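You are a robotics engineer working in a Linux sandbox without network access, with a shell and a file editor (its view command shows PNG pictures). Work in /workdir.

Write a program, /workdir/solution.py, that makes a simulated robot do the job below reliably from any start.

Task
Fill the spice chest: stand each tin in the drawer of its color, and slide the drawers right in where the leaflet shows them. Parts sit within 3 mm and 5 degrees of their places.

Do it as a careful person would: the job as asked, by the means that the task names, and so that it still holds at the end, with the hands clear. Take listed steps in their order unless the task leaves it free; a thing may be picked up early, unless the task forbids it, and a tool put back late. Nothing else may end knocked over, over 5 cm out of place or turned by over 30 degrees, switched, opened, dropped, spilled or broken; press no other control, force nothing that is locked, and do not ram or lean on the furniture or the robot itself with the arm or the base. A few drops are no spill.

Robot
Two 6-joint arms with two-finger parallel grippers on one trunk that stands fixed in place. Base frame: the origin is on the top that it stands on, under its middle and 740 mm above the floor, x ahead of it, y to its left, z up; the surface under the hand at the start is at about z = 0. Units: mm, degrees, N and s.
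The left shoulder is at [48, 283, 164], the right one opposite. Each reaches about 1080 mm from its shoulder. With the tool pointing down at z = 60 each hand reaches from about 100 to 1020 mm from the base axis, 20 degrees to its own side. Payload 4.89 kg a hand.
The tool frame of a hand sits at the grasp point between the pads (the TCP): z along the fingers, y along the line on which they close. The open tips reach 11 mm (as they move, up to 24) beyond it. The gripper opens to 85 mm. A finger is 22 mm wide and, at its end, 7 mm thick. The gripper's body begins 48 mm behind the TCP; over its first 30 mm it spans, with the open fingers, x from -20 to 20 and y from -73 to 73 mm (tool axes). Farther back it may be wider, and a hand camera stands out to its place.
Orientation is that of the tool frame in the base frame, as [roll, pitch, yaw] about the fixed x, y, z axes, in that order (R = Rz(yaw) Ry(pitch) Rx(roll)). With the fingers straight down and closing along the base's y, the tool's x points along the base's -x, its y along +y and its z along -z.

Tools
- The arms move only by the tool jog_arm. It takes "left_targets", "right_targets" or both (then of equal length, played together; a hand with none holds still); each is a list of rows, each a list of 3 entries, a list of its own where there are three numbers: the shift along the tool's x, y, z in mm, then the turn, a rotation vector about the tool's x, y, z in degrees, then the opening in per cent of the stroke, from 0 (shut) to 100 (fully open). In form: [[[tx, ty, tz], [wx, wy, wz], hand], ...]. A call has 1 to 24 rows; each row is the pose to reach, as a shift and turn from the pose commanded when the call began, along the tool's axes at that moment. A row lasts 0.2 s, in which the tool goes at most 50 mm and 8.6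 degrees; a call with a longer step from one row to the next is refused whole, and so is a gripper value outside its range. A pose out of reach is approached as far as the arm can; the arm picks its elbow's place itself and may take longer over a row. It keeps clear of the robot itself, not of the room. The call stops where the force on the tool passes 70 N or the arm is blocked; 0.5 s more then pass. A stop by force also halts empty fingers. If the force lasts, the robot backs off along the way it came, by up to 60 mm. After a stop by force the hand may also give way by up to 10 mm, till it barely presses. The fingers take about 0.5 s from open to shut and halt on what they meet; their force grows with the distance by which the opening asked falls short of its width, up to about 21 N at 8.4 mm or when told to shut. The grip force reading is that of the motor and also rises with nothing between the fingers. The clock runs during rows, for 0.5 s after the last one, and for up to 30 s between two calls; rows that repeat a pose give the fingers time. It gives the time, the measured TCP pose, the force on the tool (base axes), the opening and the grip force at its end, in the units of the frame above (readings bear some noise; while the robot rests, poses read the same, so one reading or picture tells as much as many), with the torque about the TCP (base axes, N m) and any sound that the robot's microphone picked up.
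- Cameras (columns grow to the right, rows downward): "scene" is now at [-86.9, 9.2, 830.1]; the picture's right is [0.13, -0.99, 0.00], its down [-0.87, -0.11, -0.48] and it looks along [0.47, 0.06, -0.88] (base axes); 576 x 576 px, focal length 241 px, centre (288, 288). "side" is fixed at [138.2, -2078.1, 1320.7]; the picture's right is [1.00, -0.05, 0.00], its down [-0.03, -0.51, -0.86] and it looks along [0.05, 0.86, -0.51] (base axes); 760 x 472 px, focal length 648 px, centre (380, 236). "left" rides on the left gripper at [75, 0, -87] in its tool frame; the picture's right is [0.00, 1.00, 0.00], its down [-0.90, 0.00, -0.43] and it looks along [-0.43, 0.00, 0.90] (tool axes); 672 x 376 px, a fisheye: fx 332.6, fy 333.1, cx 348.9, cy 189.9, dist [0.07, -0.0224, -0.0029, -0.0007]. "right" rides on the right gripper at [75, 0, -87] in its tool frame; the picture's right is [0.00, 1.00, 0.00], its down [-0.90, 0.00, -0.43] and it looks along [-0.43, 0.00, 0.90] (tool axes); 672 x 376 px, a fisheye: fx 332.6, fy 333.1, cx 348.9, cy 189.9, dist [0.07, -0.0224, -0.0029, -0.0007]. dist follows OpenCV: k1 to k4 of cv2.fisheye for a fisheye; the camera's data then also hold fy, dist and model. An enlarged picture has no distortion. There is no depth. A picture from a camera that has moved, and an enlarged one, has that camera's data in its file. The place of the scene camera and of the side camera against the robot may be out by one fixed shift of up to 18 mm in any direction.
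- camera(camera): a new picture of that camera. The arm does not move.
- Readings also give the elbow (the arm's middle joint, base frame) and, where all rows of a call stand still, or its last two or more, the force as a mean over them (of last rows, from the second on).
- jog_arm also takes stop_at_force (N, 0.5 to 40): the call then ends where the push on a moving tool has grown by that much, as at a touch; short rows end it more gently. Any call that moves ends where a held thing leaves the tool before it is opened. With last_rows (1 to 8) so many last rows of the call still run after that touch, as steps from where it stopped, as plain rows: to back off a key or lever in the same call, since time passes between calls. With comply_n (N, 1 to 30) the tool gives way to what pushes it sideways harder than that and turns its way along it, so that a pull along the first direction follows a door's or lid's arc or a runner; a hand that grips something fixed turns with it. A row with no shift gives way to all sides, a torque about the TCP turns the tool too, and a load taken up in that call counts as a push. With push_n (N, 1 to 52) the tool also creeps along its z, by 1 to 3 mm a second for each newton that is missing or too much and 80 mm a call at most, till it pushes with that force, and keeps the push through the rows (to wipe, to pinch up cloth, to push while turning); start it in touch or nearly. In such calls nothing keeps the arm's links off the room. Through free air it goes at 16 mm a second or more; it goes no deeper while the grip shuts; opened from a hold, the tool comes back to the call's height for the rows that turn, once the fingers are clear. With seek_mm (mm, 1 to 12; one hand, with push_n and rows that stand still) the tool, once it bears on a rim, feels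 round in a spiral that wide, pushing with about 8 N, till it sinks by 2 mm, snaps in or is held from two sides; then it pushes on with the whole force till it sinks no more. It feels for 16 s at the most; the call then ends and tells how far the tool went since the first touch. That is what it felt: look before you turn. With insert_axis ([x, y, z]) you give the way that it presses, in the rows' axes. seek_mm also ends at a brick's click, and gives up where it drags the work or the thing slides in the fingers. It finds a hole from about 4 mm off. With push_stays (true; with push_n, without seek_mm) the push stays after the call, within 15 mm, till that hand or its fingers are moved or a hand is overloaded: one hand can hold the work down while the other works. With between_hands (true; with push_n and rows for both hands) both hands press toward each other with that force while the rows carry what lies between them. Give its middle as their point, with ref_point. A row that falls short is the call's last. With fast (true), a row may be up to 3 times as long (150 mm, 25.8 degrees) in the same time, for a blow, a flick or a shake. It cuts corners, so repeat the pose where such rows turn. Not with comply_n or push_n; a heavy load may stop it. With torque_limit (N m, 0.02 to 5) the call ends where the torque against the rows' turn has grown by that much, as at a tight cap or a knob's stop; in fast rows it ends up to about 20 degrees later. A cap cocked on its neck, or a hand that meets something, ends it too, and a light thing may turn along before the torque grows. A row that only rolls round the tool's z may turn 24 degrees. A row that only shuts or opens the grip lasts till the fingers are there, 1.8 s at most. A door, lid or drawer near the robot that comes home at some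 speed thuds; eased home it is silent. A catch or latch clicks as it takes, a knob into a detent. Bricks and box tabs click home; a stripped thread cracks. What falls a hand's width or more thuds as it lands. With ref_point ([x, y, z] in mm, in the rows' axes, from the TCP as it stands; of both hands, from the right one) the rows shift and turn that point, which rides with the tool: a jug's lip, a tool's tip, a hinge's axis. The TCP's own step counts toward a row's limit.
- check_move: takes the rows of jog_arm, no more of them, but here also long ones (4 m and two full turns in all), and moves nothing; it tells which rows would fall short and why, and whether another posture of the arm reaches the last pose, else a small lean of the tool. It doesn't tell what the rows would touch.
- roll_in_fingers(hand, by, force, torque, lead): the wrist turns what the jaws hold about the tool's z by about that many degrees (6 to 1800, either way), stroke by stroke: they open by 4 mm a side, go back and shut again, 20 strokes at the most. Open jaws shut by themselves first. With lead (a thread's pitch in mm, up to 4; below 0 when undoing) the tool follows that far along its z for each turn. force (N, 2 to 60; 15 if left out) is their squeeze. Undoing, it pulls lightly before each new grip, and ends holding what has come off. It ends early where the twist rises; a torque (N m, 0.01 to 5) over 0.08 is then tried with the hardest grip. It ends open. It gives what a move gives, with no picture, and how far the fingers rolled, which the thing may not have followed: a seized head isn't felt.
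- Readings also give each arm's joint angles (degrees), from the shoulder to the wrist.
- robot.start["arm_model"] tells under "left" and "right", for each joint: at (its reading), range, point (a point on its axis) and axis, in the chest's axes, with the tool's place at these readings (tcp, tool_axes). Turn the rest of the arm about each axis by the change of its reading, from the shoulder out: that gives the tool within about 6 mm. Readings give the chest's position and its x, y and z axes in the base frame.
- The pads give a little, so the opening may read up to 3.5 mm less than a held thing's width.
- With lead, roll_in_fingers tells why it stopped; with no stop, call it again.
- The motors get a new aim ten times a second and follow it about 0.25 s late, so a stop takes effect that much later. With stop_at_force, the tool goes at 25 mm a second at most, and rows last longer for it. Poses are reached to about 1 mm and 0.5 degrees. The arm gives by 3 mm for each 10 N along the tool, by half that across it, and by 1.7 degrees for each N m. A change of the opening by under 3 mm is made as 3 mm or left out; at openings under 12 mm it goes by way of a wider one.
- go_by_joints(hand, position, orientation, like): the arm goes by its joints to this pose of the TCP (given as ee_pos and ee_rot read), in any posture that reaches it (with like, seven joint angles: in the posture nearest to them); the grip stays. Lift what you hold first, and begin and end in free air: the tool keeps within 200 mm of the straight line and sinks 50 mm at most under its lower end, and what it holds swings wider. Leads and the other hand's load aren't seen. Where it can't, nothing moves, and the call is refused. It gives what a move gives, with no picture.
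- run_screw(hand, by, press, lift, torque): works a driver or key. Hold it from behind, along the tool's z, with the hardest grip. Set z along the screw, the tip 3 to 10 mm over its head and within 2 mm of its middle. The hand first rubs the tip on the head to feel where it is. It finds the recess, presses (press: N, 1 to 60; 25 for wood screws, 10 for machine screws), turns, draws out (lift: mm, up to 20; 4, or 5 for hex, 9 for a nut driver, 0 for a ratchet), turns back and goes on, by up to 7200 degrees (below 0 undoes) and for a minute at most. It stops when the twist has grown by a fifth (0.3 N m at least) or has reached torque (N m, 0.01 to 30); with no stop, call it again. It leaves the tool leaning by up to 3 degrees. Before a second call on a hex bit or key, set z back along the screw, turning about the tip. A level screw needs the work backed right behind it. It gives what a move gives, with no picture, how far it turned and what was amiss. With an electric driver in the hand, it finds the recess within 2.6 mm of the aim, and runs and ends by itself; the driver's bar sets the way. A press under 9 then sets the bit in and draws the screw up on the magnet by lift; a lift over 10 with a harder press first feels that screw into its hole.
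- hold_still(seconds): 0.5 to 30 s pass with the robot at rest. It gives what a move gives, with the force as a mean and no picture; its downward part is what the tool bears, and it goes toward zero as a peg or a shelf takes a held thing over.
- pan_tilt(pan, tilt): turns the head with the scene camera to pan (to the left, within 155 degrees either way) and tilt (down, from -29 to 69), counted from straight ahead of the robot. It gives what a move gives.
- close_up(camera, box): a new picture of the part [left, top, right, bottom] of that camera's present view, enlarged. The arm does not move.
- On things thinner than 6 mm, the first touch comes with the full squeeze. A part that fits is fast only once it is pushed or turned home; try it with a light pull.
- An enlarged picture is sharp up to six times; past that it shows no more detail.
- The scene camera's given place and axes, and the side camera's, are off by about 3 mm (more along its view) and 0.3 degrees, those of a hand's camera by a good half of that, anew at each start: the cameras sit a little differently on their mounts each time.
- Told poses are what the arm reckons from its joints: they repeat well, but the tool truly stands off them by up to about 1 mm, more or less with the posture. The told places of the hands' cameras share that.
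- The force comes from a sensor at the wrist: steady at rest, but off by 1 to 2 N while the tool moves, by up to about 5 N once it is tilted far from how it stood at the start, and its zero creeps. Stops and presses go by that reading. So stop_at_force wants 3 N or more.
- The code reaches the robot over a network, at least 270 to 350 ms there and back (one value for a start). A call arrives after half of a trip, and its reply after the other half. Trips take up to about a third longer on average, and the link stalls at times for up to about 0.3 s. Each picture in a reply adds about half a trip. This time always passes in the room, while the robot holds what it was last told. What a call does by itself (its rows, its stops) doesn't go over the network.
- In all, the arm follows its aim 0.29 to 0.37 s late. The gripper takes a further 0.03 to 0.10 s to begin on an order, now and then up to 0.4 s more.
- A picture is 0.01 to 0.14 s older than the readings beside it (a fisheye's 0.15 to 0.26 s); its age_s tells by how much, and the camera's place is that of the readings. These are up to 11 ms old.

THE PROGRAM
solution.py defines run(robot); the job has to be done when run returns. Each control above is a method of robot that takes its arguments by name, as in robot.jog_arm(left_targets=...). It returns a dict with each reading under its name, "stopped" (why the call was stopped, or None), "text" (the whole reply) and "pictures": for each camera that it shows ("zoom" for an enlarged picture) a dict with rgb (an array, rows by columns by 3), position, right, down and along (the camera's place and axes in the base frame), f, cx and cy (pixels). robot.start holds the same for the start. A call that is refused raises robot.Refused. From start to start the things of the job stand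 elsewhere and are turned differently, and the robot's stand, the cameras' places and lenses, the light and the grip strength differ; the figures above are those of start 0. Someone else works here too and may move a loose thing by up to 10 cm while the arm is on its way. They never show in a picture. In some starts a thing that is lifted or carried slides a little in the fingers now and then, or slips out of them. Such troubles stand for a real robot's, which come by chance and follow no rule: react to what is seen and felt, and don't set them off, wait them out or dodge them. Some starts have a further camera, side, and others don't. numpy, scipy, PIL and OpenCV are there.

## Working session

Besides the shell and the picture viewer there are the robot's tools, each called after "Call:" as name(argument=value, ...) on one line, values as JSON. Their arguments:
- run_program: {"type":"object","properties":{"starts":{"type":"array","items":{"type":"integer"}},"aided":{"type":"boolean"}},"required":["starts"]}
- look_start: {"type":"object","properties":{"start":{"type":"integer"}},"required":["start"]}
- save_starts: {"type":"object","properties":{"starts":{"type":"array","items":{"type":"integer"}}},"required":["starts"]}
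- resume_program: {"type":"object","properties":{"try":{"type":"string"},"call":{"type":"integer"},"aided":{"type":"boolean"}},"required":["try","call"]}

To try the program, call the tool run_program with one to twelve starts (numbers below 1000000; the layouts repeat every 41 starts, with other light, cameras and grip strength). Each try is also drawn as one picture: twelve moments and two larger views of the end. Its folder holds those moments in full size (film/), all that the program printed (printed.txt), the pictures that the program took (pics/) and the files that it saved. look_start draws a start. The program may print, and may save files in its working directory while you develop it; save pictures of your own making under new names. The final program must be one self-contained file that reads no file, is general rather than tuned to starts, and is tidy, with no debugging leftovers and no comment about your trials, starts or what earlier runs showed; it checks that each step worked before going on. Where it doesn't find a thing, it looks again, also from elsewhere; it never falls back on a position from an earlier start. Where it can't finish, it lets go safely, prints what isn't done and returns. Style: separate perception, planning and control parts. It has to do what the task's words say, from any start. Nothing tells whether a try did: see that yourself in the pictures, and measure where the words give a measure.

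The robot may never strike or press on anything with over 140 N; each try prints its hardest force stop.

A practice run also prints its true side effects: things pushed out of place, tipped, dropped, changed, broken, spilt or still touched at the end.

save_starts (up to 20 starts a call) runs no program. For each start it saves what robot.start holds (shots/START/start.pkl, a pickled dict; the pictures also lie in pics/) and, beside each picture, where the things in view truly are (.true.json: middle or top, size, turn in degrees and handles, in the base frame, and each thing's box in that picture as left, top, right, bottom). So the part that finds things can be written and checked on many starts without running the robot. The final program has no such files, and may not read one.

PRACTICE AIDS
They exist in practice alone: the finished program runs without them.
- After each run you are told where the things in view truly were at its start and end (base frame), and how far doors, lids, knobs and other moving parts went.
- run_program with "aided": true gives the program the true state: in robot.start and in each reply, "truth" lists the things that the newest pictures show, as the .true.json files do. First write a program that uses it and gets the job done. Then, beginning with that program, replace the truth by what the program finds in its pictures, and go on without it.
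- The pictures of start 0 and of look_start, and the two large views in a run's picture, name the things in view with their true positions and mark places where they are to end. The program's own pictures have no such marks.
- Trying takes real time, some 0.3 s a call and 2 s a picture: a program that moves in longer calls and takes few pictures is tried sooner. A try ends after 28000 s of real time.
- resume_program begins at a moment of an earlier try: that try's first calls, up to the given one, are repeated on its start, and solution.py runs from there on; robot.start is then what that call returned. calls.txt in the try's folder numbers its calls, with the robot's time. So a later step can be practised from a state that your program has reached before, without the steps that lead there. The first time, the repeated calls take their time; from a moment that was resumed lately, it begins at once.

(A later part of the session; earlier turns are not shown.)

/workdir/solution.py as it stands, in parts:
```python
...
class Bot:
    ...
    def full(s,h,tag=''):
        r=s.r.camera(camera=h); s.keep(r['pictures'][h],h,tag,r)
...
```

```bash
cd /workdir; mkdir -p src; cat > src/00_head.py <<'E'
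"""Fill the spice chest: each tin into the drawer of its colour, each drawer into its bay.

The file has five parts: geometry, models, perception, planning and control; the job
itself is put together from them at the end. Units are mm, degrees and N. A pose is a
4 x 4 matrix in the robot's base frame.
"""
import itertools
from dataclasses import dataclass, field

import cv2
import numpy as np
from scipy.spatial.transform import Rotation

E
cat > src/10_geometry.py <<'E'

# ======================================================================================
# Geometry
# ======================================================================================

X, Y, Z = np.eye(3)


def unit(v):
    return v / (np.linalg.norm(v, axis=-1, keepdims=True) + 1e-12)


def dot(a, b):
    return np.einsum("...i,...i->...", a, b)


def turn(vector):
    """Rotation matrix of a rotation vector in degrees."""
    return Rotation.from_rotvec(np.asarray(vector, float), degrees=True).as_matrix()


def turn_vector(rot):
    return Rotation.from_matrix(rot).as_rotvec(degrees=True)


def frame(rot=None, pos=(0, 0, 0)):
    pose = np.eye(4)
    pose[:3, 3] = pos
    if rot is not None:
        pose[:3, :3] = rot
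    return pose


def inverse(pose):
    return frame(pose[:3, :3].T, -pose[:3, :3].T @ pose[:3, 3])


def apply(pose, points):
    return np.asarray(points, float) @ pose[:3, :3].T + pose[:3, 3]


def shifted(pose, offset):
    """The pose moved along the base axes."""
    return frame(pose[:3, :3], pose[:3, 3] + offset)


def slid(pose, offset):
    """The pose moved along its own axes."""
    return pose @ frame(pos=offset)


def heading(pose):
    return np.degrees(np.arctan2(pose[1, 0], pose[0, 0]))


def tilt(pose):
    return np.degrees(np.arccos(np.clip(pose[2, 2], -1, 1)))


def apart(a, b):
    """Distance and angle between two poses."""
    cosine = (np.trace(a[:3, :3].T @ b[:3, :3]) - 1) / 2
    return np.linalg.norm(a[:3, 3] - b[:3, 3]), np.degrees(np.arccos(np.clip(cosine, -1, 1)))


def least_turn(a, b):
    """The smallest rotation that takes direction a to direction b."""
    axis = np.cross(a, b)
    return turn(unit(axis) * np.degrees(np.arctan2(np.linalg.norm(axis), a @ b)))


def lattice(*axes):
    return np.stack(np.meshgrid(*axes, indexing="ij"), -1).reshape(-1, len(axes)).astype(float)


class Boxes:
    """A set of oriented boxes."""

    def __init__(self, centre, axes, half):
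        self.centre, self.axes, self.half = centre, axes, half

    @classmethod
    def spanning(cls, spans):
        """From rows that begin (x0, x1, y0, y1, z0, z1)."""
        ends = np.array([s[:6] for s in spans], float).reshape(-1, 3, 2)
        axes = np.tile(np.eye(3), (len(ends), 1, 1))
        return cls(ends.mean(2), axes, np.abs(ends[..., 1] - ends[..., 0]) / 2)

    @classmethod
    def joined(cls, sets):
        sets = [cls.spanning([])] + list(sets)
        return cls(*(np.concatenate([getattr(s, name) for s in sets])
                     for name in ("centre", "axes", "half")))

    def at(self, pose):
        return Boxes(apply(pose, self.centre), pose[:3, :3] @ self.axes, self.half)

    def grown(self, margin):
        return Boxes(self.centre, self.axes, self.half + margin)

    def where(self, keep):
        return Boxes(self.centre[keep], self.axes[keep], self.half[keep])

    def _local(self, points):
        """Points in the frame of each box: (points, boxes, 3)."""
        flat = points @ self.axes.transpose(1, 0, 2).reshape(3, -1)
        return flat.reshape(len(points), -1, 3) - np.einsum("bi,bij->bj", self.centre, self.axes)

    def distances(self, points):
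        """Signed distance from each point to each box."""
        out = np.abs(self._local(points)) - self.half
        deepest = np.maximum(np.maximum(out[..., 0], out[..., 1]), out[..., 2])
        out = np.maximum(out, 0)
        return np.sqrt(dot(out, out)) + np.minimum(deepest, 0)

    def distance(self, points):
        if not len(self.centre) or not len(points):
            return np.full(len(points), np.inf)
        return self.distances(points).min(1)

    def sight(self, eye, points):
        """For the rays from the eye through the points: is a box met before the point, or at all?"""
        if not len(self.centre) or not len(points):
            return np.zeros((2, len(points)), bool)
        start = self._local(eye[None])
        way = self._local(points) - start + 1e-9
        a, b = (-self.half - start) / way, (self.half - start) / way
        low, high = np.minimum(a, b), np.maximum(a, b)
        enter = np.maximum(np.maximum(low[..., 0], low[..., 1]), low[..., 2])
        leave = np.minimum(np.minimum(high[..., 0], high[..., 1]), high[..., 2])
        met = (enter < leave) & (leave > 0)
        return (met & (enter < 1)).any(1), met.any(1)

E
cat > src/20_models.py <<'E'

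# ======================================================================================
# Models: the parts, the leaflet's plan and the robot
# ======================================================================================

class Shape:
    """A rigid thing made of boxes, each given as (x0, x1, y0, y1, z0, z1, edge radius).

    `faces` are flat-sided and give the edges that pictures are matched against; `trim` only
    hides things and takes up room. `hull` is the coarse form that has to be kept clear.
    """

    def __init__(self, faces, trim=(), hull=None, spacing=3.0):
        self.faces = Boxes.spanning(faces)
        self.trim = Boxes.spanning(trim)
        self.boxes = Boxes.joined([self.faces, self.trim])
        self.hull = Boxes.joined([Boxes.spanning(hull or faces), self.trim])
        self.corners = np.concatenate([c + h * lattice(*[(-1, 1)] * 3)
                                       for c, h in zip(self.hull.centre, self.hull.half)])
        self.low, self.high = self.corners.min(0), self.corners.max(0)
        self.middle = (self.low + self.high) / 2
        self.size = np.linalg.norm(self.high - self.low) / 2
        self.skin = np.concatenate([self.corners, self._box_edges(self.hull, 10.0)[0]])
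        self._find_edges(np.array([f[6] for f in faces], float), spacing)

    @staticmethod
    def _box_edges(boxes, spacing):
        """Points along all box edges, the two face normals there, and their boxes' numbers."""
        rows = []
        for index, (centre, half) in enumerate(zip(boxes.centre, boxes.half)):
            for axis, sign_a, sign_b in itertools.product(range(3), (-1, 1), (-1, 1)):
                along, a, b = np.roll(np.eye(3), -axis, 0) * [[1], [sign_a], [sign_b]]
                count = max(1, round(2 * half[axis] / spacing))
                for share in (np.arange(count) + 0.5) / count * 2 - 1:
                    rows.append([*(centre + (a + b + share * along) * half), *a, *b, index])
        rows = np.array(rows)
        return rows[:, :3], rows[:, 3:6], rows[:, 6:9], rows[:, 9].astype(int)

    def _find_edges(self, radii, spacing):
        """Keeps the box edges that are edges of the whole thing, outer or inner."""
        points, a, b, index = self._box_edges(self.faces, spacing)

        def filled(direction):
            return self.boxes.distance(points + 0.2 * direction) < 0

        past_a, past_b, past_both = filled(a - b), filled(b - a), filled(a + b)
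        outer = ~(past_a | past_b | past_both)
        inner = past_both & (past_a ^ past_b)
        a = np.where((inner & past_a)[:, None], -a, a)
        b = np.where((inner & past_b)[:, None], -b, b)
        keep = outer | inner
        self.radius = (radii[index] * outer)[keep]
        self.normal_a, self.normal_b, self.outer = a[keep], b[keep], outer[keep]
        self.spine = points[keep] - self.radius[:, None] * (self.normal_a + self.normal_b)
        self.tangent = np.cross(self.normal_a, self.normal_b)


# All parts have z up and x along the way that the drawers slide in. A tin's origin is the
# middle of its foot, a drawer's the middle of the lower back edge of its front plate, and the
# chest's lies under the middle of the front of its plinth.
TIN_LENGTH, TIN_WIDTH, TIN_HEIGHT = 54.0, 38.0, 44.0
TIN = Shape([(-26.4, 26.4, -18.4, 18.4, 0, 38, 2.0), (-27, 27, -19, 19, 38, 44, 1.5)],
            hull=[(-27, 27, -19, 19, 0, 44)])

DRAWER_LENGTH, DRAWER_WIDTH, DRAWER_WALL = 66.0, 51.0, 26.0
PLATE_THICKNESS, PLATE_SIZE = 6.0, 57.0
KNOB_REACH, KNOB_HEIGHT = 23.0, 22.0
TIN_SEAT = frame(pos=(31, 0, 4))
_PLATE = (-6, 0, -28.5, 28.5, 0, 57, 1.0)
_TRAY = [(0, 62, 21.5, 25.5, 0, 26, 0.6), (0, 62, -25.5, -21.5, 0, 26, 0.6),
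         (62, 66, -23, 23, 0, 26, 0.6), (0, 62, -21.5, 21.5, 0, 4, 0)]
_KNOB = [(-23, -14, -7, 7, 15, 29), (-14, -6, -4, 4, 18, 26)]
_TRAY_CORNERS = [(62, 64, -25, 25, 0, 26)]
DRAWER = Shape([_PLATE] + _TRAY, _KNOB + _TRAY_CORNERS)

BAY_PITCH, BAY_WIDTH = 64.0, 54.0


def _tier(front, floor, bays):
    """The posts and the back wall of one row of bays."""
    posts = [(front, 150, y - 5, y + 5, floor, floor + 54, 1.0)
             for y in (np.arange(bays + 1) - bays / 2) * BAY_PITCH]
    return posts + [(front + 68, 150, -bays * 32 + 5, bays * 32 - 5, floor, floor + 54, 0)]


CHEST = Shape([(0, 156, -112, 112, 0, 20, 1.0), (44, 152, -106, 106, 74, 82, 1.0),
               (80, 152, -74, 74, 136, 144, 1.0)] + _tier(48, 20, 3) + _tier(84, 82, 2),
              trim=[(144, 152, -74, 74, 144, 162), (144, 152, -40, 40, 162, 186)], spacing=5.0)
BAYS = {"lower left": (48, 64, 20), "lower middle": (48, 0, 20), "lower right": (48, -64, 20),
        "upper left": (84, 32, 82), "upper right": (84, -32, 82)}

# The leaflet's steps in their order.
LEAFLET = (("red", "lower left"), ("yellow", "lower middle"), ("blue", "lower right"),
           ("green", "upper left"), ("cream", "upper right"))

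BOARD_THICKNESS = 14.0
BOARD = Shape([(-160, 160, -380, 380, 0, BOARD_THICKNESS, 0.5)], spacing=12.0)

FULL_OPENING = 85.0
CAMERA_MOUNT = frame(np.array([Y, turn(-25.5 * Y) @ -X, turn(-25.5 * Y) @ Z]).T, (75, 0, -87))


def tip_reach(opening):
    """How far the fingertips reach beyond the tool point; they swing forward as they close."""
    return np.sqrt(57.15 ** 2 - (opening / 2 - 5) ** 2) - 32.3


def string_of_balls(a, b, radius, count):
    """Balls (x, y, z, radius) in a row from a to b; a and b may be arrays of points."""
    centres = np.moveaxis(np.linspace(a, b, count), 0, -2)
    return np.concatenate([centres, np.full(centres.shape[:-1] + (1,), radius)], -1)


def hand_balls(opening):
    """The gripper with its camera as balls in the tool frame."""
    y, tip = opening / 2, tip_reach(opening)
    crank = (49 + 0.12 * opening, -63 - 0.28 * opening)
    finger = [string_of_balls((x, y + 3.3, tip - 3), (x, y + 3.3, tip - 35), 3.4, 7)
              for x in (-8, 0, 8)]
    for side in (-1, 1):
        finger += [string_of_balls((5 * side, y + 9.5, tip - 10), (5 * side, y + 9.5, tip - 40), 3.6, 5),
                   string_of_balls((6 * side, y + 10, tip - 47), (6 * side, y + 24, tip - 51), 8.5, 2),
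                   string_of_balls((6 * side, y + 25, tip - 60), (6 * side, crank[0] + 4, crank[1]), 8.5, 3),
                   string_of_balls((12 * side, y + 6, tip - 48), (12 * side, 13, -76), 8, 4)]
    finger = np.concatenate(finger)
    rim = [(26 * np.cos(a), 26 * np.sin(a), -114, 13) for a in np.arange(8) * np.pi / 4]
    return np.concatenate([
        finger, finger * (1, -1, 1, 1), rim,
        string_of_balls((0, -14, -68), (0, 14, -68), 20, 2),
        string_of_balls((0, -24, -88), (0, 24, -88), 20, 3),
        string_of_balls((0, 0, -138), (0, 0, -213), 41, 4),
        string_of_balls((-43, -9, -94), (-43, 9, -94), 14, 2),
        string_of_balls((-43, -9, -112), (-43, 9, -112), 14, 2),
        [(52, 0, -117, 11), (81, 0, -100, 21)]])


class Arm:
    """Kinematics and bulk of one arm; `side` is 1 for the left one and -1 for the right one."""

    UPPER, FORE, SHOULDER_OFFSET, WRIST_OFFSET, WRIST, TOOL = 425., 392., 138., 134., 100., 242.
    LOW = np.array([-165, -90, 14, -60, 25, -170])
    HIGH = np.array([165, 105, 159, 265, 155, 170])

    def __init__(self, name, side):
        self.name, self.side = name, side
        self.base = np.array([60, 420 * side, 164.0])
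        self.column = np.concatenate([
            string_of_balls(self.base - 120 * Z, self.base + 10 * Z, 63, 5),
            [(*self.base[:2], 0, 79)]])

    def _solve(self, poses):
        s, tool_x, tool_z = self.side, poses[:, :3, 0], poses[:, :3, 2]
        centre = poses[:, :3, 3] - self.TOOL * tool_z - self.base
        with np.errstate(invalid="ignore"):
            swing = (np.arctan2(centre[:, 1], centre[:, 0])
                     + s * np.arcsin(self.WRIST_OFFSET / np.hypot(centre[:, 0], centre[:, 1])))
            out = np.stack([np.cos(swing), np.sin(swing), 0 * swing], -1)
            left = np.cross(Z, out)
            link = unit(np.cross(tool_z, left))
            wrist = centre - self.WRIST * link
            u, v = dot(wrist, out), wrist[:, 2]
            elbow = np.arccos((u * u + v * v - self.UPPER ** 2 - self.FORE ** 2)
                              / (2 * self.UPPER * self.FORE))
        lift = np.arctan2(u, v) - np.arctan2(self.FORE * np.sin(elbow),
                                             self.UPPER + self.FORE * np.cos(elbow))
        joints = np.degrees([-s * swing, lift, elbow,
                             lift + elbow + np.arctan2(link[:, 2], dot(link, out)),
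                             np.arccos(np.clip(-s * dot(tool_z, left), -1, 1)),
                             s * np.arctan2(dot(tool_x, np.cross(tool_z, link)), -dot(tool_x, link))])
        knee = self.UPPER * (np.sin(lift)[:, None] * out + np.cos(lift)[:, None] * Z)
        return joints.T, -s * left, self.base + knee, self.base + wrist, self.base + centre

    def joints(self, poses):
        return self._solve(np.reshape(poses, (-1, 4, 4)))[0]

    def reaches(self, poses):
        joints = self.joints(poses)
        return ((joints > self.LOW) & (joints < self.HIGH)).all(1)

    def links(self, poses):
        """Balls for the shoulder with the upper arm, for the forearm and for the wrist."""
        _, inward, knee, wrist, centre = self._solve(np.reshape(poses, (-1, 4, 4)))
        offset = self.SHOULDER_OFFSET * inward
        upper = [string_of_balls(self.base + 0.4 * offset, self.base + 1.05 * offset, 64, 3),
                 string_of_balls(self.base + offset, knee + offset, 53, 10)]
        fore = [string_of_balls(knee + offset, knee, 62, 3),
                string_of_balls(knee, wrist - 0.92 * offset, 46, 9)]
        hand = [string_of_balls(wrist - offset, wrist + 0.1 * offset, 45, 4),
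                string_of_balls(wrist, centre, 45, 3)]
        return [np.concatenate(part, 1) for part in (upper, fore, hand)]

    def balls(self, pose, opening):
        """The whole arm in one posture."""
        hand = hand_balls(opening)
        hand[:, :3] = apply(pose, hand[:, :3])
        return np.concatenate([self.column, hand] + [part[0] for part in self.links(pose)])


ARMS = {"left": Arm("left", 1), "right": Arm("right", -1)}

# The mast between the arms, with the head camera on top, and its foot.
MAST = np.concatenate([string_of_balls((0, 0, 100), (-170, 0, 780), 24, 22), [(-110, 0, 850, 80)]])
MAST_FOOT = Boxes.spanning([(-50, 50, -50, 50, 0, 85), (-120, 76, -29, 29, 80, 104)])


def pointing_down(x, y, z, yaw=0.0):
    """Tool pose with the fingers straight down; at yaw 0 the camera is on the robot's side."""
    return frame(turn(yaw * Z) @ np.diag([-1.0, 1, -1]), (x, y, z))

E
cat > src/40_routes.py <<'E'

# ======================================================================================
# Planning: free room and routes
# ======================================================================================

ROOM_MARGIN = 12.0
TRANSIT_MARGIN = 9.0


def surroundings(chest):
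    """Room that the arms keep out of, laid out from the chest: the shelf overhead with its
    brackets, the wall on the left, the leaflet behind and the neighbouring job on the right."""
    spans = [(15, 900, -2000, 2000, 685, 1500), (70, 900, -2000, 2000, 620, 700),
             (170, 900, -2000, 2000, 530, 700), (-2000, 900, 690, 900, 0, 1500),
             (196, 900, -2000, 2000, 0, 100), (240, 900, -2000, 2000, 0, 280),
             (-300, 900, -2000, -590, 0, 110)]
    return Boxes.spanning(spans).at(frame(pos=chest[:3, 3] * (1, 1, 0)))


class FreeRoom:
    """Tells how much room one arm has among given boxes, with the other arm standing still."""

    def __init__(self, arm, things, furniture, other_arm):
        self.arm = arm
        self.boxes = Boxes.joined([things, furniture.grown(ROOM_MARGIN), MAST_FOOT.grown(6)])
        self.balls = np.concatenate([other_arm, MAST]) + (0, 0, 0, ROOM_MARGIN)

    def clearance(self, poses, opening, load=None):
        """Least gap over the poses, or minus infinity if one is out of reach.

        `load` holds points of what the hand carries, in the tool frame.
        """
        poses = np.reshape(poses, (-1, 4, 4))
        if not self.arm.reaches(poses).all():
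            return -np.inf
        local = hand_balls(opening)
        if load is not None:
            local = np.concatenate([local, np.pad(load, ((0, 0), (0, 1)))])
        return min(self._least_gap(poses[i:i + 6], local) for i in range(0, len(poses), 6))

    def _least_gap(self, poses, local):
        hand = np.tile(local, (len(poses), 1, 1))
        hand[..., :3] = local[:, :3] @ poses[:, :3, :3].transpose(0, 2, 1) + poses[:, None, :3, 3]
        upper, fore, wrist = self.arm.links(poses)
        tip = np.concatenate([hand, wrist[:, -2:]], 1)
        own = np.concatenate([upper, fore[:, :-3], np.tile(self.arm.column, (len(poses), 1, 1))], 1)
        gaps = [self._between(tip, own) - ROOM_MARGIN, (hand[..., 2] - hand[..., 3]).min()]
        for group in (hand, upper, fore, wrist):
            balls = group.reshape(-1, 4)
            middle = balls[:, :3].mean(0)
            extent = (np.linalg.norm(balls[:, :3] - middle, axis=1) + balls[:, 3]).max() + 30
            boxes = self.boxes.where(self.boxes.distances(middle[None])[0] < extent)
            others = self.balls[np.linalg.norm(self.balls[:, :3] - middle, axis=1)
                                - self.balls[:, 3] < extent]
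            gaps.append((boxes.distance(balls[:, :3]) - balls[:, 3]).min())
            gaps.append(self._between(balls[None], others[None]))
        return min(min(gaps), 30.0)

    @staticmethod
    def _between(a, b):
        if not b.size:
            return np.inf
        p, q = a[..., :3], b[..., :3]
        squared = dot(p, p)[:, :, None] + dot(q, q)[:, None] - 2 * p @ q.transpose(0, 2, 1)
        return (np.sqrt(np.maximum(squared, 0)) - a[:, :, None, 3] - b[:, None, :, 3]).min()

    def along(self, path, opening, load=None):
        """Clearance along a path of straight legs, which must not wind the wrist past its end."""
        poses = np.concatenate([leg.sampled(10, 5) for leg in path])
        if np.abs(np.diff(self.arm.joints(poses), axis=0)).max() > 40:
            return -np.inf
        rough = self.clearance(poses[::5], opening, load)
        return rough if rough < 0 else self.clearance(poses, opening, load)

    def route(self, start, goal, opening, load=None):
        """A short, low and free path between two poses, or None."""
        at_ends = min(self.clearance(pose, opening, load) for pose in (start, goal))
        if not self.arm.reaches(goal)[0] or self.clearance(goal, opening, load) < 0:
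            return None
        joints = self.arm.joints([start, goal])
        spin = self.arm.side * (np.diff(joints[:, 5]) - np.diff(joints[:, 0]))[0]
        for corners in self._detours(start[:3, 3], goal[:3, 3]):
            path = Leg.through(start, goal, corners, spin)
            if self.along(path, opening, load) >= min(TRANSIT_MARGIN, at_ends - 1):
                return path
        return None

    def _detours(self, a, b):
        """Candidate corner lists from a to b, the cheapest first."""
        side, options = self.arm.side, []
        for level in (0, 130, 165, 200, 250, 310, 380):
            if 0 < level <= min(a[2], b[2]):
                continue
            over_a, over_b = np.maximum(a, (-1e9, -1e9, level)), np.maximum(b, (-1e9, -1e9, level))
            y, z = (over_a + over_b)[1:] / 2
            vias = [[], [(230, y, z)], [(200, a[1], over_a[2]), (200, b[1], over_b[2])],
                    [(230, 120 * side, min(z, 430))], [(330, y, min(z, 300))],
                    [(120, 170 * side, max(z, 500))], [(300, 250 * side, min(z, 330))]]
            for via in vias:
                corners = np.array([a, over_a, *via, over_b, b], float)
                length = np.linalg.norm(np.diff(corners, axis=0), axis=1).sum()
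                options.append((length + 1.5 * max(level, min(a[2], b[2])) + 25 * len(via), corners))
        return [corners for _, corners in sorted(options, key=lambda option: option[0])]


class Leg:
    """A straight move. The tool spins about the vertical by about `spin` and leans as needed."""

    def __init__(self, start, end, spin=0.0):
        self.start, self.end = start, end
        quaternion = Rotation.from_matrix(end[:3, :3] @ start[:3, :3].T).as_quat()
        twist = 2 * np.degrees(np.arctan2(quaternion[2], quaternion[3]))
        self.spin = twist + 360 * np.round((spin - twist) / 360)
        self.lean = turn_vector(turn(-self.spin * Z) @ end[:3, :3] @ start[:3, :3].T)
        self.length = np.linalg.norm(end[:3, 3] - start[:3, 3])
        self.angle = np.hypot(self.spin, np.linalg.norm(self.lean))

    def at(self, shares):
        shares = np.reshape(shares, (-1, 1))
        poses = np.tile(self.start, (len(shares), 1, 1))
        poses[:, :3, :3] = turn(shares * self.spin * Z) @ turn(shares * self.lean) @ self.start[:3, :3]
        poses[:, :3, 3] += shares * (self.end[:3, 3] - self.start[:3, 3])
        return poses

    def sampled(self, step, angle_step):
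        count = int(max(self.length / step, self.angle / angle_step)) + 2
        return self.at(np.linspace(0, 1, count))

    @classmethod
    def through(cls, start, goal, corners, spin):
        """Legs through the corners; the first and the last one, up and down, do not turn."""
        whole = cls(start, goal, spin)
        lengths = np.linalg.norm(np.diff(corners[1:-1], axis=0), axis=1) + 1e-6
        shares = np.concatenate([[0, 0], np.cumsum(lengths) / lengths.sum(), [1]])
        poses = whole.at(shares)
        poses[:, :3, 3] = corners
        legs = [cls(a, b, share * whole.spin) for a, b, share in zip(poses, poses[1:], np.diff(shares))]
        return [leg for leg in legs if leg.length > 0.5 or leg.angle > 0.5] or [whole]

    @classmethod
    def chain(cls, *poses):
        return [cls(a, b) for a, b in zip(poses, poses[1:])]

E
cat > src/60_control.py <<'E'

# ======================================================================================
# Control
# ======================================================================================

class Trouble(Exception):
    """A step did not go as planned."""


class Driver:
    """Moves the arms, works the grippers and takes the pictures."""

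    MAX_ROWS, TURN_STEP = 24, 7.6

    def __init__(self, robot):
        self.robot, self.reading = robot, robot.start
        self.asked = {hand: FULL_OPENING for hand in ARMS}

    def pose(self, hand):
        rot = Rotation.from_euler("xyz", self.reading[f"{hand}_ee_rot"], degrees=True).as_matrix()
        return frame(rot, self.reading[f"{hand}_ee_pos"])

    def opening(self, hand):
        return float(np.clip(self.reading[f"{hand}_gripper_width"], 0, FULL_OPENING))

    def force(self, hand):
        return np.array(self.reading[f"{hand}_ft_force"])

    def balls(self, hand):
        return ARMS[hand].balls(self.pose(hand), self.opening(hand))

    def _jog(self, hand, poses, **guards):
        """Plays up to 24 poses and tells why the call was stopped, if it was."""
        back, percent = inverse(self.pose(hand)), 100 * self.asked[hand] / FULL_OPENING
        rows = [[step[:3, 3].tolist(), turn_vector(step[:3, :3]).tolist(), float(percent)]
                for step in back @ np.asarray(poses)]
        self.reading = self.robot.jog_arm(**{f"{hand}_targets": rows}, **guards)
        return self.reading["stopped"]

    def _rows(self, leg, step):
        """Poses for the rows of one leg, easing in and out."""
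        need = max(leg.length / step, leg.angle / self.TURN_STEP, 0.01)
        for count in itertools.count(1):
            from_end = np.minimum(np.arange(count), np.arange(count)[::-1])
            speed = np.minimum(1, 0.35 + 0.4 * from_end)
            if speed.sum() >= need:
                return list(leg.at(np.cumsum(speed) / speed.sum()))

    def follow(self, hand, path, step=44.0, **guards):
        """Goes along the legs with `step` mm a row; tells why it stopped short, if it did."""
        calls = [[]]
        for leg in path:
            rows = self._rows(leg, step)
            if calls[-1] and len(calls[-1]) + len(rows) > self.MAX_ROWS:
                calls.append([])
            for row in rows:
                if len(calls[-1]) == self.MAX_ROWS:
                    calls.append([])
                calls[-1].append(row)
        for rows in calls:
            stopped = self._jog(hand, rows, **guards)
            distance, angle = apart(self.pose(hand), rows[-1])
            if stopped or distance > 6 or angle > 3:
                return stopped or "the arm fell short"
        return None

    def move(self, hand, goal, step=44.0, **guards):
        return self.follow(hand, [Leg(self.pose(hand), goal)], step, **guards)

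    def set_opening(self, hand, opening):
        self.asked[hand] = float(np.clip(opening, 0, FULL_OPENING))
        self._jog(hand, [self.pose(hand)] * 2)

    def close_up(self, hand, box):
        return self.robot.close_up(camera=hand, box=[int(v) for v in box])["pictures"]["zoom"]

E
cat > dev/collect.py <<'E'

import pickle
def parked(hand):
    s=ARMS[hand].side
    return pointing_down(-74,260*s,709,-90*s)
def run(robot):
    d=Driver(robot); out=[]
    other={'left':'right','right':'left'}
    chest=frame(pos=(281,0,14))
    def go(h,T):
        room=FreeRoom(ARMS[h],Boxes.spanning([(50,500,-400,500,0,80),(280,500,-120,270,0,205)]),surroundings(frame(pos=(281,30 if d.pose('left')[1,3]<600 else 150,14))),d.balls(other[h]))
        p=room.route(d.pose(h),T,85)
        if p is None: print('no route',h,T[:3,3]); return
        r=d.follow(h,p)
        if r: print(h,r,d.reading['text'])
    for h in ARMS:
        p=d.pose(h)
        if p[0,3]>260: print(d.move(h,pointing_down(250,p[1,3] if abs(p[1,3])<200 else np.sign(p[1,3])*200,max(p[2,3],300))) or '',end='')
    go('left',parked('left'))
    for h,ys in (('right',(250,50,-150)),('left',(150,-50,-250))):
        for y in ys:
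            go(h,pointing_down(205,y,433))
            p=dict(d.close_up(h,[139,0,559,250])); p.update(hand=h,tool=d.pose(h),opening=d.opening(h),poses={k:d.pose(k) for k in ARMS}); out.append(p)
        if h=='right': go(h,parked(h))
    pickle.dump(out,open('views.pkl','wb'))
E
cat src/00_head.py src/10_geometry.py src/20_models.py src/40_routes.py src/60_control.py dev/collect.py > solution.py
cat > dev/fake.py <<'E'
import pickle,numpy as np
from scipy.spatial.transform import Rotation
class Fake:
    "kinematic stand-in that checks row limits"
    class Refused(Exception): pass
    def __init__(s,n):
        s.start=pickle.load(open(f'/workdir/shots/{n}/start.pkl','rb')); s.r=dict(s.start); s.calls=0; s.rows=0
    def jog_arm(s,**k):
        for h in('left','right'):
            rows=k.get(h+'_targets')
            if not rows: continue
            assert len(rows)<=24
            p=np.zeros(3);R=Rotation.identity()
            for t,w,o in rows:
                W=Rotation.from_rotvec(w,degrees=True)
                assert np.linalg.norm(np.array(t)-p)<=50 and np.degrees((R.inv()*W).magnitude())<=8.6,(t,p,np.degrees((R.inv()*W).magnitude()))
                p=np.array(t);R=W
            R0=Rotation.from_euler('xyz',s.r[h+'_ee_rot'],degrees=True)
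            s.r=dict(s.r); s.r[h+'_ee_pos']=list(np.array(s.r[h+'_ee_pos'])+R0.apply(p)); s.r[h+'_ee_rot']=list((R0*R).as_euler('xyz',degrees=True)); s.r[h+'_gripper_width']=o*.85
            s.rows+=len(rows)
        s.calls+=1
        return s.r
    def close_up(s,**k): return {'pictures':{'zoom':{}}}
E
cd /tmp; time python3 - <<'E'
import sys; sys.path[:0]=['/workdir','/workdir/dev']
import solution as S, fake
for n in range(41):
    f=fake.Fake(n); S.run(f); print(n,f.calls,f.rows,end='; ')
E
```

```text
no route right [205. 250. 433.]
no route right [205.  50. 433.]
no route left [205. -50. 433.]
no route left [ 205. -250.  433.]
0 6 61; no route right [205. 250. 433.]
no route right [205.  50. 433.]
no route left [205. -50. 433.]
no route left [ 205. -250.  433.]
1 6 70; no route right [205. 250. 433.]
no route right [205.  50. 433.]
no route left [205. -50. 433.]
no route left [ 205. -250.  433.]
2 6 64; no route right [205. 250. 433.]
no route right [205.  50. 433.]
no route left [205. -50. 433.]
no route left [ 205. -250.  433.]
3 6 63; no route right [205. 250. 433.]
no route right [205.  50. 433.]
no route left [205. -50. 433.]
no route left [ 205. -250.  433.]
4 6 69; no route right [205. 250. 433.]
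no route right [205.  50. 433.]
no route left [205. -50. 433.]
no route left [ 205. -250.  433.]
5 6 60; no route right [205. 250. 433.]
no route right [205.  50. 433.]
no route left [205. -50. 433.]
no route left [ 205. -250.  433.]
6 6 59; no route right [205. 250. 433.]
no route right [205.  50. 433.]
no route left [205. -50. 433.]
no route left [ 205. -250.  433.]
7 6 65; no route right [205. 250. 433.]
no route right [205.  50. 433.]
no route left [205. -50. 433.]
no route left [ 205. -250.  433.]
8 6 62; no route right [205. 250. 433.]
no route right [205.  50. 433.]
no route left [205. -50. 433.]
no route left [ 205. -250.  433.]
9 6 69; no route right [205. 250. 433.]
no route right [205.  50. 433.]
no route left [205. -50. 433.]
no route left [ 205. -250.  433.]
10 6 70; no route right [205. 250. 433.]
no route right [205.  50. 433.]
no route left [205. -50. 433.]
no route left [ 205. -250.  433.]
11 6 69; no route left [-74. 260. 709.]
no route right [205. 250. 433.]
no route right [205.  50. 433.]
no route left [205. -50. 433.]
no route left [ 205. -250.  433.]
12 5 41; no route right [205. 250. 433.]
no route right [205.  50. 433.]
no route left [205. -50. 433.]
no route left [ 205. -250.  433.]
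13 6 61; no route right [205. 250. 433.]
no route right [205.  50. 433.]
no route left [205. -50. 433.]
no route left [ 205. -250.  433.]
14 6 67; no route right [205. 250. 433.]
no route right [205.  50. 433.]
no route left [205. -50. 433.]
no route left [ 205. -250.  433.]
15 6 64; no route right [205. 250. 433.]
no route right [205.  50. 433.]
no route left [205. -50. 433.]
no route left [ 205. -250.  433.]
16 6 65; no route right [205. 250. 433.]
no route right [205.  50. 433.]
no route left [205. -50. 433.]
no route left [ 205. -250.  433.]
17 6 65; no route right [205. 250. 433.]
no route right [205.  50. 433.]
no route left [205. -50. 433.]
no route left [ 205. -250.  433.]
18 6 69; no route right [205. 250. 433.]
no route right [205.  50. 433.]
no route left [205. -50. 433.]
no route left [ 205. -250.  433.]
19 6 68; no route right [205. 250. 433.]
no route right [205.  50. 433.]
no route left [205. -50. 433.]
no route left [ 205. -250.  433.]
20 6 68; no route right [205. 250. 433.]
no route right [205.  50. 433.]
no route left [205. -50. 433.]
no route left [ 205. -250.  433.]
21 6 66; no route right [205. 250. 433.]
no route right [205.  50. 433.]
no route left [205. -50. 433.]
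no route left [ 205. -250.  433.]
22 6 62; no route left [-74. 260. 709.]
no route right [205. 250. 433.]
no route right [205.  50. 433.]
no route right [ -74. -260.  709.]
no route left [205. 150. 433.]
no route left [205. -50. 433.]
no route left [ 205. -250.  433.]
23 2 12; no route right [205. 250. 433.]
no route right [205.  50. 433.]
no route left [205. -50. 433.]
no route left [ 205. -250.  433.]
24 6 65; no route right [205. 250. 433.]
no route right [205.  50. 433.]
no route left [205. -50. 433.]
no route left [ 205. -250.  433.]
25 6 70; no route right [205. 250. 433.]
no route right [205.  50. 433.]
no route left [205. -50. 433.]
no route left [ 205. -250.  433.]
26 6 62; no route right [205. 250. 433.]
no route right [205.  50. 433.]
no route left [205. -50. 433.]
no route left [ 205. -250.  433.]
27 6 68; no route right [205. 250. 433.]
no route right [205.  50. 433.]
no route left [205. -50. 433.]
no route left [ 205. -250.  433.]
28 6 63; no route right [205. 250. 433.]
no route right [205.  50. 433.]
no route left [205. -50. 433.]
no route left [ 205. -250.  433.]
29 6 61; no route right [205. 250. 433.]
no route right [205.  50. 433.]
no route left [205. -50. 433.]
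no route left [ 205. -250.  433.]
30 6 62; no route right [205. 250. 433.]
no route right [205.  50. 433.]
no route left [205. -50. 433.]
no route left [ 205. -250.  433.]
31 6 65; no route right [205. 250. 433.]
no route right [205.  50. 433.]
no route left [205. -50. 433.]
no route left [ 205. -250.  433.]
32 6 67; no route right [205. 250. 433.]
no route right [205.  50. 433.]
no route left [205. -50. 433.]
no route left [ 205. -250.  433.]
33 6 64; no route right [205. 250. 433.]
no route right [205.  50. 433.]
no route left [205. -50. 433.]
no route left [ 205. -250.  433.]
34 6 68; no route right [205. 250. 433.]
no route right [205.  50. 433.]
no route left [205. -50. 433.]
no route left [ 205. -250.  433.]
35 6 65; no route right [205. 250. 433.]
no route right [205.  50. 433.]
no route left [205. -50. 433.]
no route left [ 205. -250.  433.]
36 6 67; no route right [205. 250. 433.]
no route right [205.  50. 433.]
no route left [205. -50. 433.]
no route left [ 205. -250.  433.]
37 6 66; no route left [-74. 260. 709.]
no route right [205. 250. 433.]
no route right [205.  50. 433.]
no route right [ -74. -260.  709.]
no route left [205. 150. 433.]
no route left [205. -50. 433.]
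no route left [ 205. -250.  433.]
38 2 15; no route right [205. 250. 433.]
no route right [205.  50. 433.]
no route left [205. -50. 433.]
no route left [ 205. -250.  433.]
39 6 60; no route right [205. 250. 433.]
no route right [205.  50. 433.]
no route left [205. -50. 433.]
no route left [ 205. -250.  433.]
40 6 62; 
real	0m8.291s
user	0m7.673s
sys	0m0.328s
```

```bash
cd /workdir; python3 - <<'E'
s=open('src/40_routes.py').read()
s=s.replace("""[(230, 120 * side, min(z, 430))], [(330, y, min(z, 300))],
                    [(120, 170 * side, max(z, 500))], [(300, 250 * side, min(z, 330))]]""","""[(230, 120 * side, min(z, 360))], [(330, y, min(z, 300))],
                    [(140, 150 * side, 370)], [(110, 140 * side, 420)], [(300, 250 * side, min(z, 330))]]""")
open('src/40_routes.py','w').write(s)
s=open('dev/collect.py').read()
s=s.replace("(250,50,-150)","(300,70,-170)").replace("(150,-50,-250)","(200,-30,-260)").replace("205,y,433","225,y,365").replace("30 if d.pose('left')[1,3]<600 else 150","max(0,d.pose('left')[1,3]-560)").replace("(281,max","(281,max")
open('dev/collect.py','w').write(s)
E
cat src/00_head.py src/10_geometry.py src/20_models.py src/40_routes.py src/60_control.py dev/collect.py > solution.py
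cd /tmp; python3 - <<'E' | tail -20
import sys; sys.path[:0]=['/workdir','/workdir/dev']
import solution as S, fake
for n in range(41):
    f=fake.Fake(n); S.run(f); print(n,f.calls,f.rows,end='; ')
E
```

```text
no route left [ 225. -260.  365.]
32 8 86; no route right [225. 300. 365.]
no route left [ 225. -260.  365.]
33 8 84; no route right [225. 300. 365.]
no route left [ 225. -260.  365.]
34 8 78; no route right [225. 300. 365.]
no route left [ 225. -260.  365.]
35 8 84; no route right [225. 300. 365.]
no route left [ 225. -260.  365.]
36 8 84; no route right [225. 300. 365.]
no route left [ 225. -260.  365.]
37 8 85; no route left [-74. 260. 709.]
no route right [225. 300. 365.]
no route right [225.  70. 365.]
no route left [ 225. -260.  365.]
38 5 53; no route right [225. 300. 365.]
no route left [ 225. -260.  365.]
39 8 76; no route right [225. 300. 365.]
no route left [ 225. -260.  365.]
40 8 82; 
```

```bash
cd /tmp; cat > /workdir/dev/why.py <<'E'
import numpy as np
def why(S,room,T,op,load=None):
    h=S.hand_balls(op); h[:,:3]=S.apply(T,h[:,:3]); u,f,w=[x[0] for x in room.arm.links(T)]
    o=['q',room.arm.joints(T)[0].round()]
    for n,g in (('hand',h),('upper',u),('fore',f),('wrist',w)):
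        D=room.boxes.distances(g[:,:3])-g[:,3:]; i,j=np.unravel_index(D.argmin(),D.shape)
        o+=[n,round(D.min()),room.boxes.centre[j].round(),round(room._between(g[None],room.balls[None]))]
    tip=np.concatenate([h,w[-2:]]); own=np.concatenate([u,f[:-3],room.arm.column])
    print(*o,'self',round(room._between(tip[None],own[None])))
E
python3 - <<'E' | tail -20
import sys; sys.path[:0]=['/workdir','/workdir/dev']
import solution as S, fake, why
room=S.FreeRoom(S.ARMS['right'],S.Boxes.spanning([(50,500,-400,500,0,80)]),S.surroundings(S.frame(pos=(281,0,14))),S.ARMS['left'].balls(S.parked('left'),85))
for y in (300,250,70): why.why(S,room,S.pointing_down(225,y,365),85)
why.why(S,room,S.parked('right'),85)
E
```

```text
q [67. 35. 40. 76. 90. 67.] hand 71 [ 738.    0. 1092.] 140 upper 29 [275.  50.  40.] 101 fore -9 [766.   0. 660.] 92 wrist -18 [766.   0. 660.] 137 self 144
q [65. 27. 54. 81. 90. 65.] hand 71 [ 738.    0. 1092.] 179 upper 29 [275.  50.  40.] 137 fore -5 [766.   0. 660.] 128 wrist -14 [766.   0. 660.] 174 self 144
q [56.  1. 86. 87. 90. 56.] hand 71 [ 738.    0. 1092.] 182 upper 27 [275.  50.  40.] 243 fore 18 [766.   0. 660.] 246 wrist 9 [766.   0. 660.] 196 self 145
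q [ 90. -10.  30.  20.  90.   0.] hand 282 [ 738.    0. 1092.] 115 upper 33 [275.  50.  40.] 321 fore 180 [ 738.    0. 1092.] 270 wrist 175 [ 738.    0. 1092.] 144 self 80
```

```bash
cd /workdir; python3 - <<'E'
s=open('src/40_routes.py').read()
a=s.index("    spans = [(15"); b=s.index("    return Boxes.spanning(spans)")
s=s[:a]+"""    overhead = [(x, 900, -2000, 2000, z, 1500) for x, z in ((40, 675), (90, 633), (150, 590), (220, 500))]
    spans = overhead + [(-2000, 900, 690, 900, 0, 1500), (196, 900, -2000, 2000, 0, 100),
                        (240, 900, -2000, 2000, 0, 280), (-300, 900, -2000, -590, 0, 110)]
"""+s[b:]
open('src/40_routes.py','w').write(s)
s=open('dev/collect.py').read()
s=s.replace("225,y,365","215,y,352").replace("[139,0,559,250]","[124,0,574,250]")
open('dev/collect.py','w').write(s)
E
cat src/00_head.py src/10_geometry.py src/20_models.py src/40_routes.py src/60_control.py dev/collect.py > solution.py
cd /tmp; python3 - <<'E' | tail -20
import sys; sys.path[:0]=['/workdir','/workdir/dev']
import solution as S, fake
for n in range(41):
    f=fake.Fake(n); S.run(f); print(n,f.calls,f.rows,end='; ')
E
```

```text
0 10 104; 1 10 111; 2 10 106; 3 10 107; 4 10 109; 5 10 103; 6 10 99; 7 10 105; 8 10 102; 9 10 110; 10 10 105; 11 10 106; 12 10 106; 13 10 101; 14 10 108; 15 10 102; 16 10 107; 17 10 107; 18 10 109; 19 10 104; 20 10 104; 21 10 107; 22 10 102; no route left [-74. 260. 709.]
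no route right [215. 300. 352.]
23 7 63; 24 10 104; 25 10 110; 26 10 101; 27 10 109; 28 10 103; 29 10 100; 30 10 100; 31 10 106; 32 10 107; 33 10 105; 34 10 100; 35 10 105; 36 10 105; 37 10 107; no route left [-74. 260. 709.]
no route right [215. 300. 352.]
no route right [215.  70. 352.]
38 6 61; 39 10 101; 40 10 103; 
```

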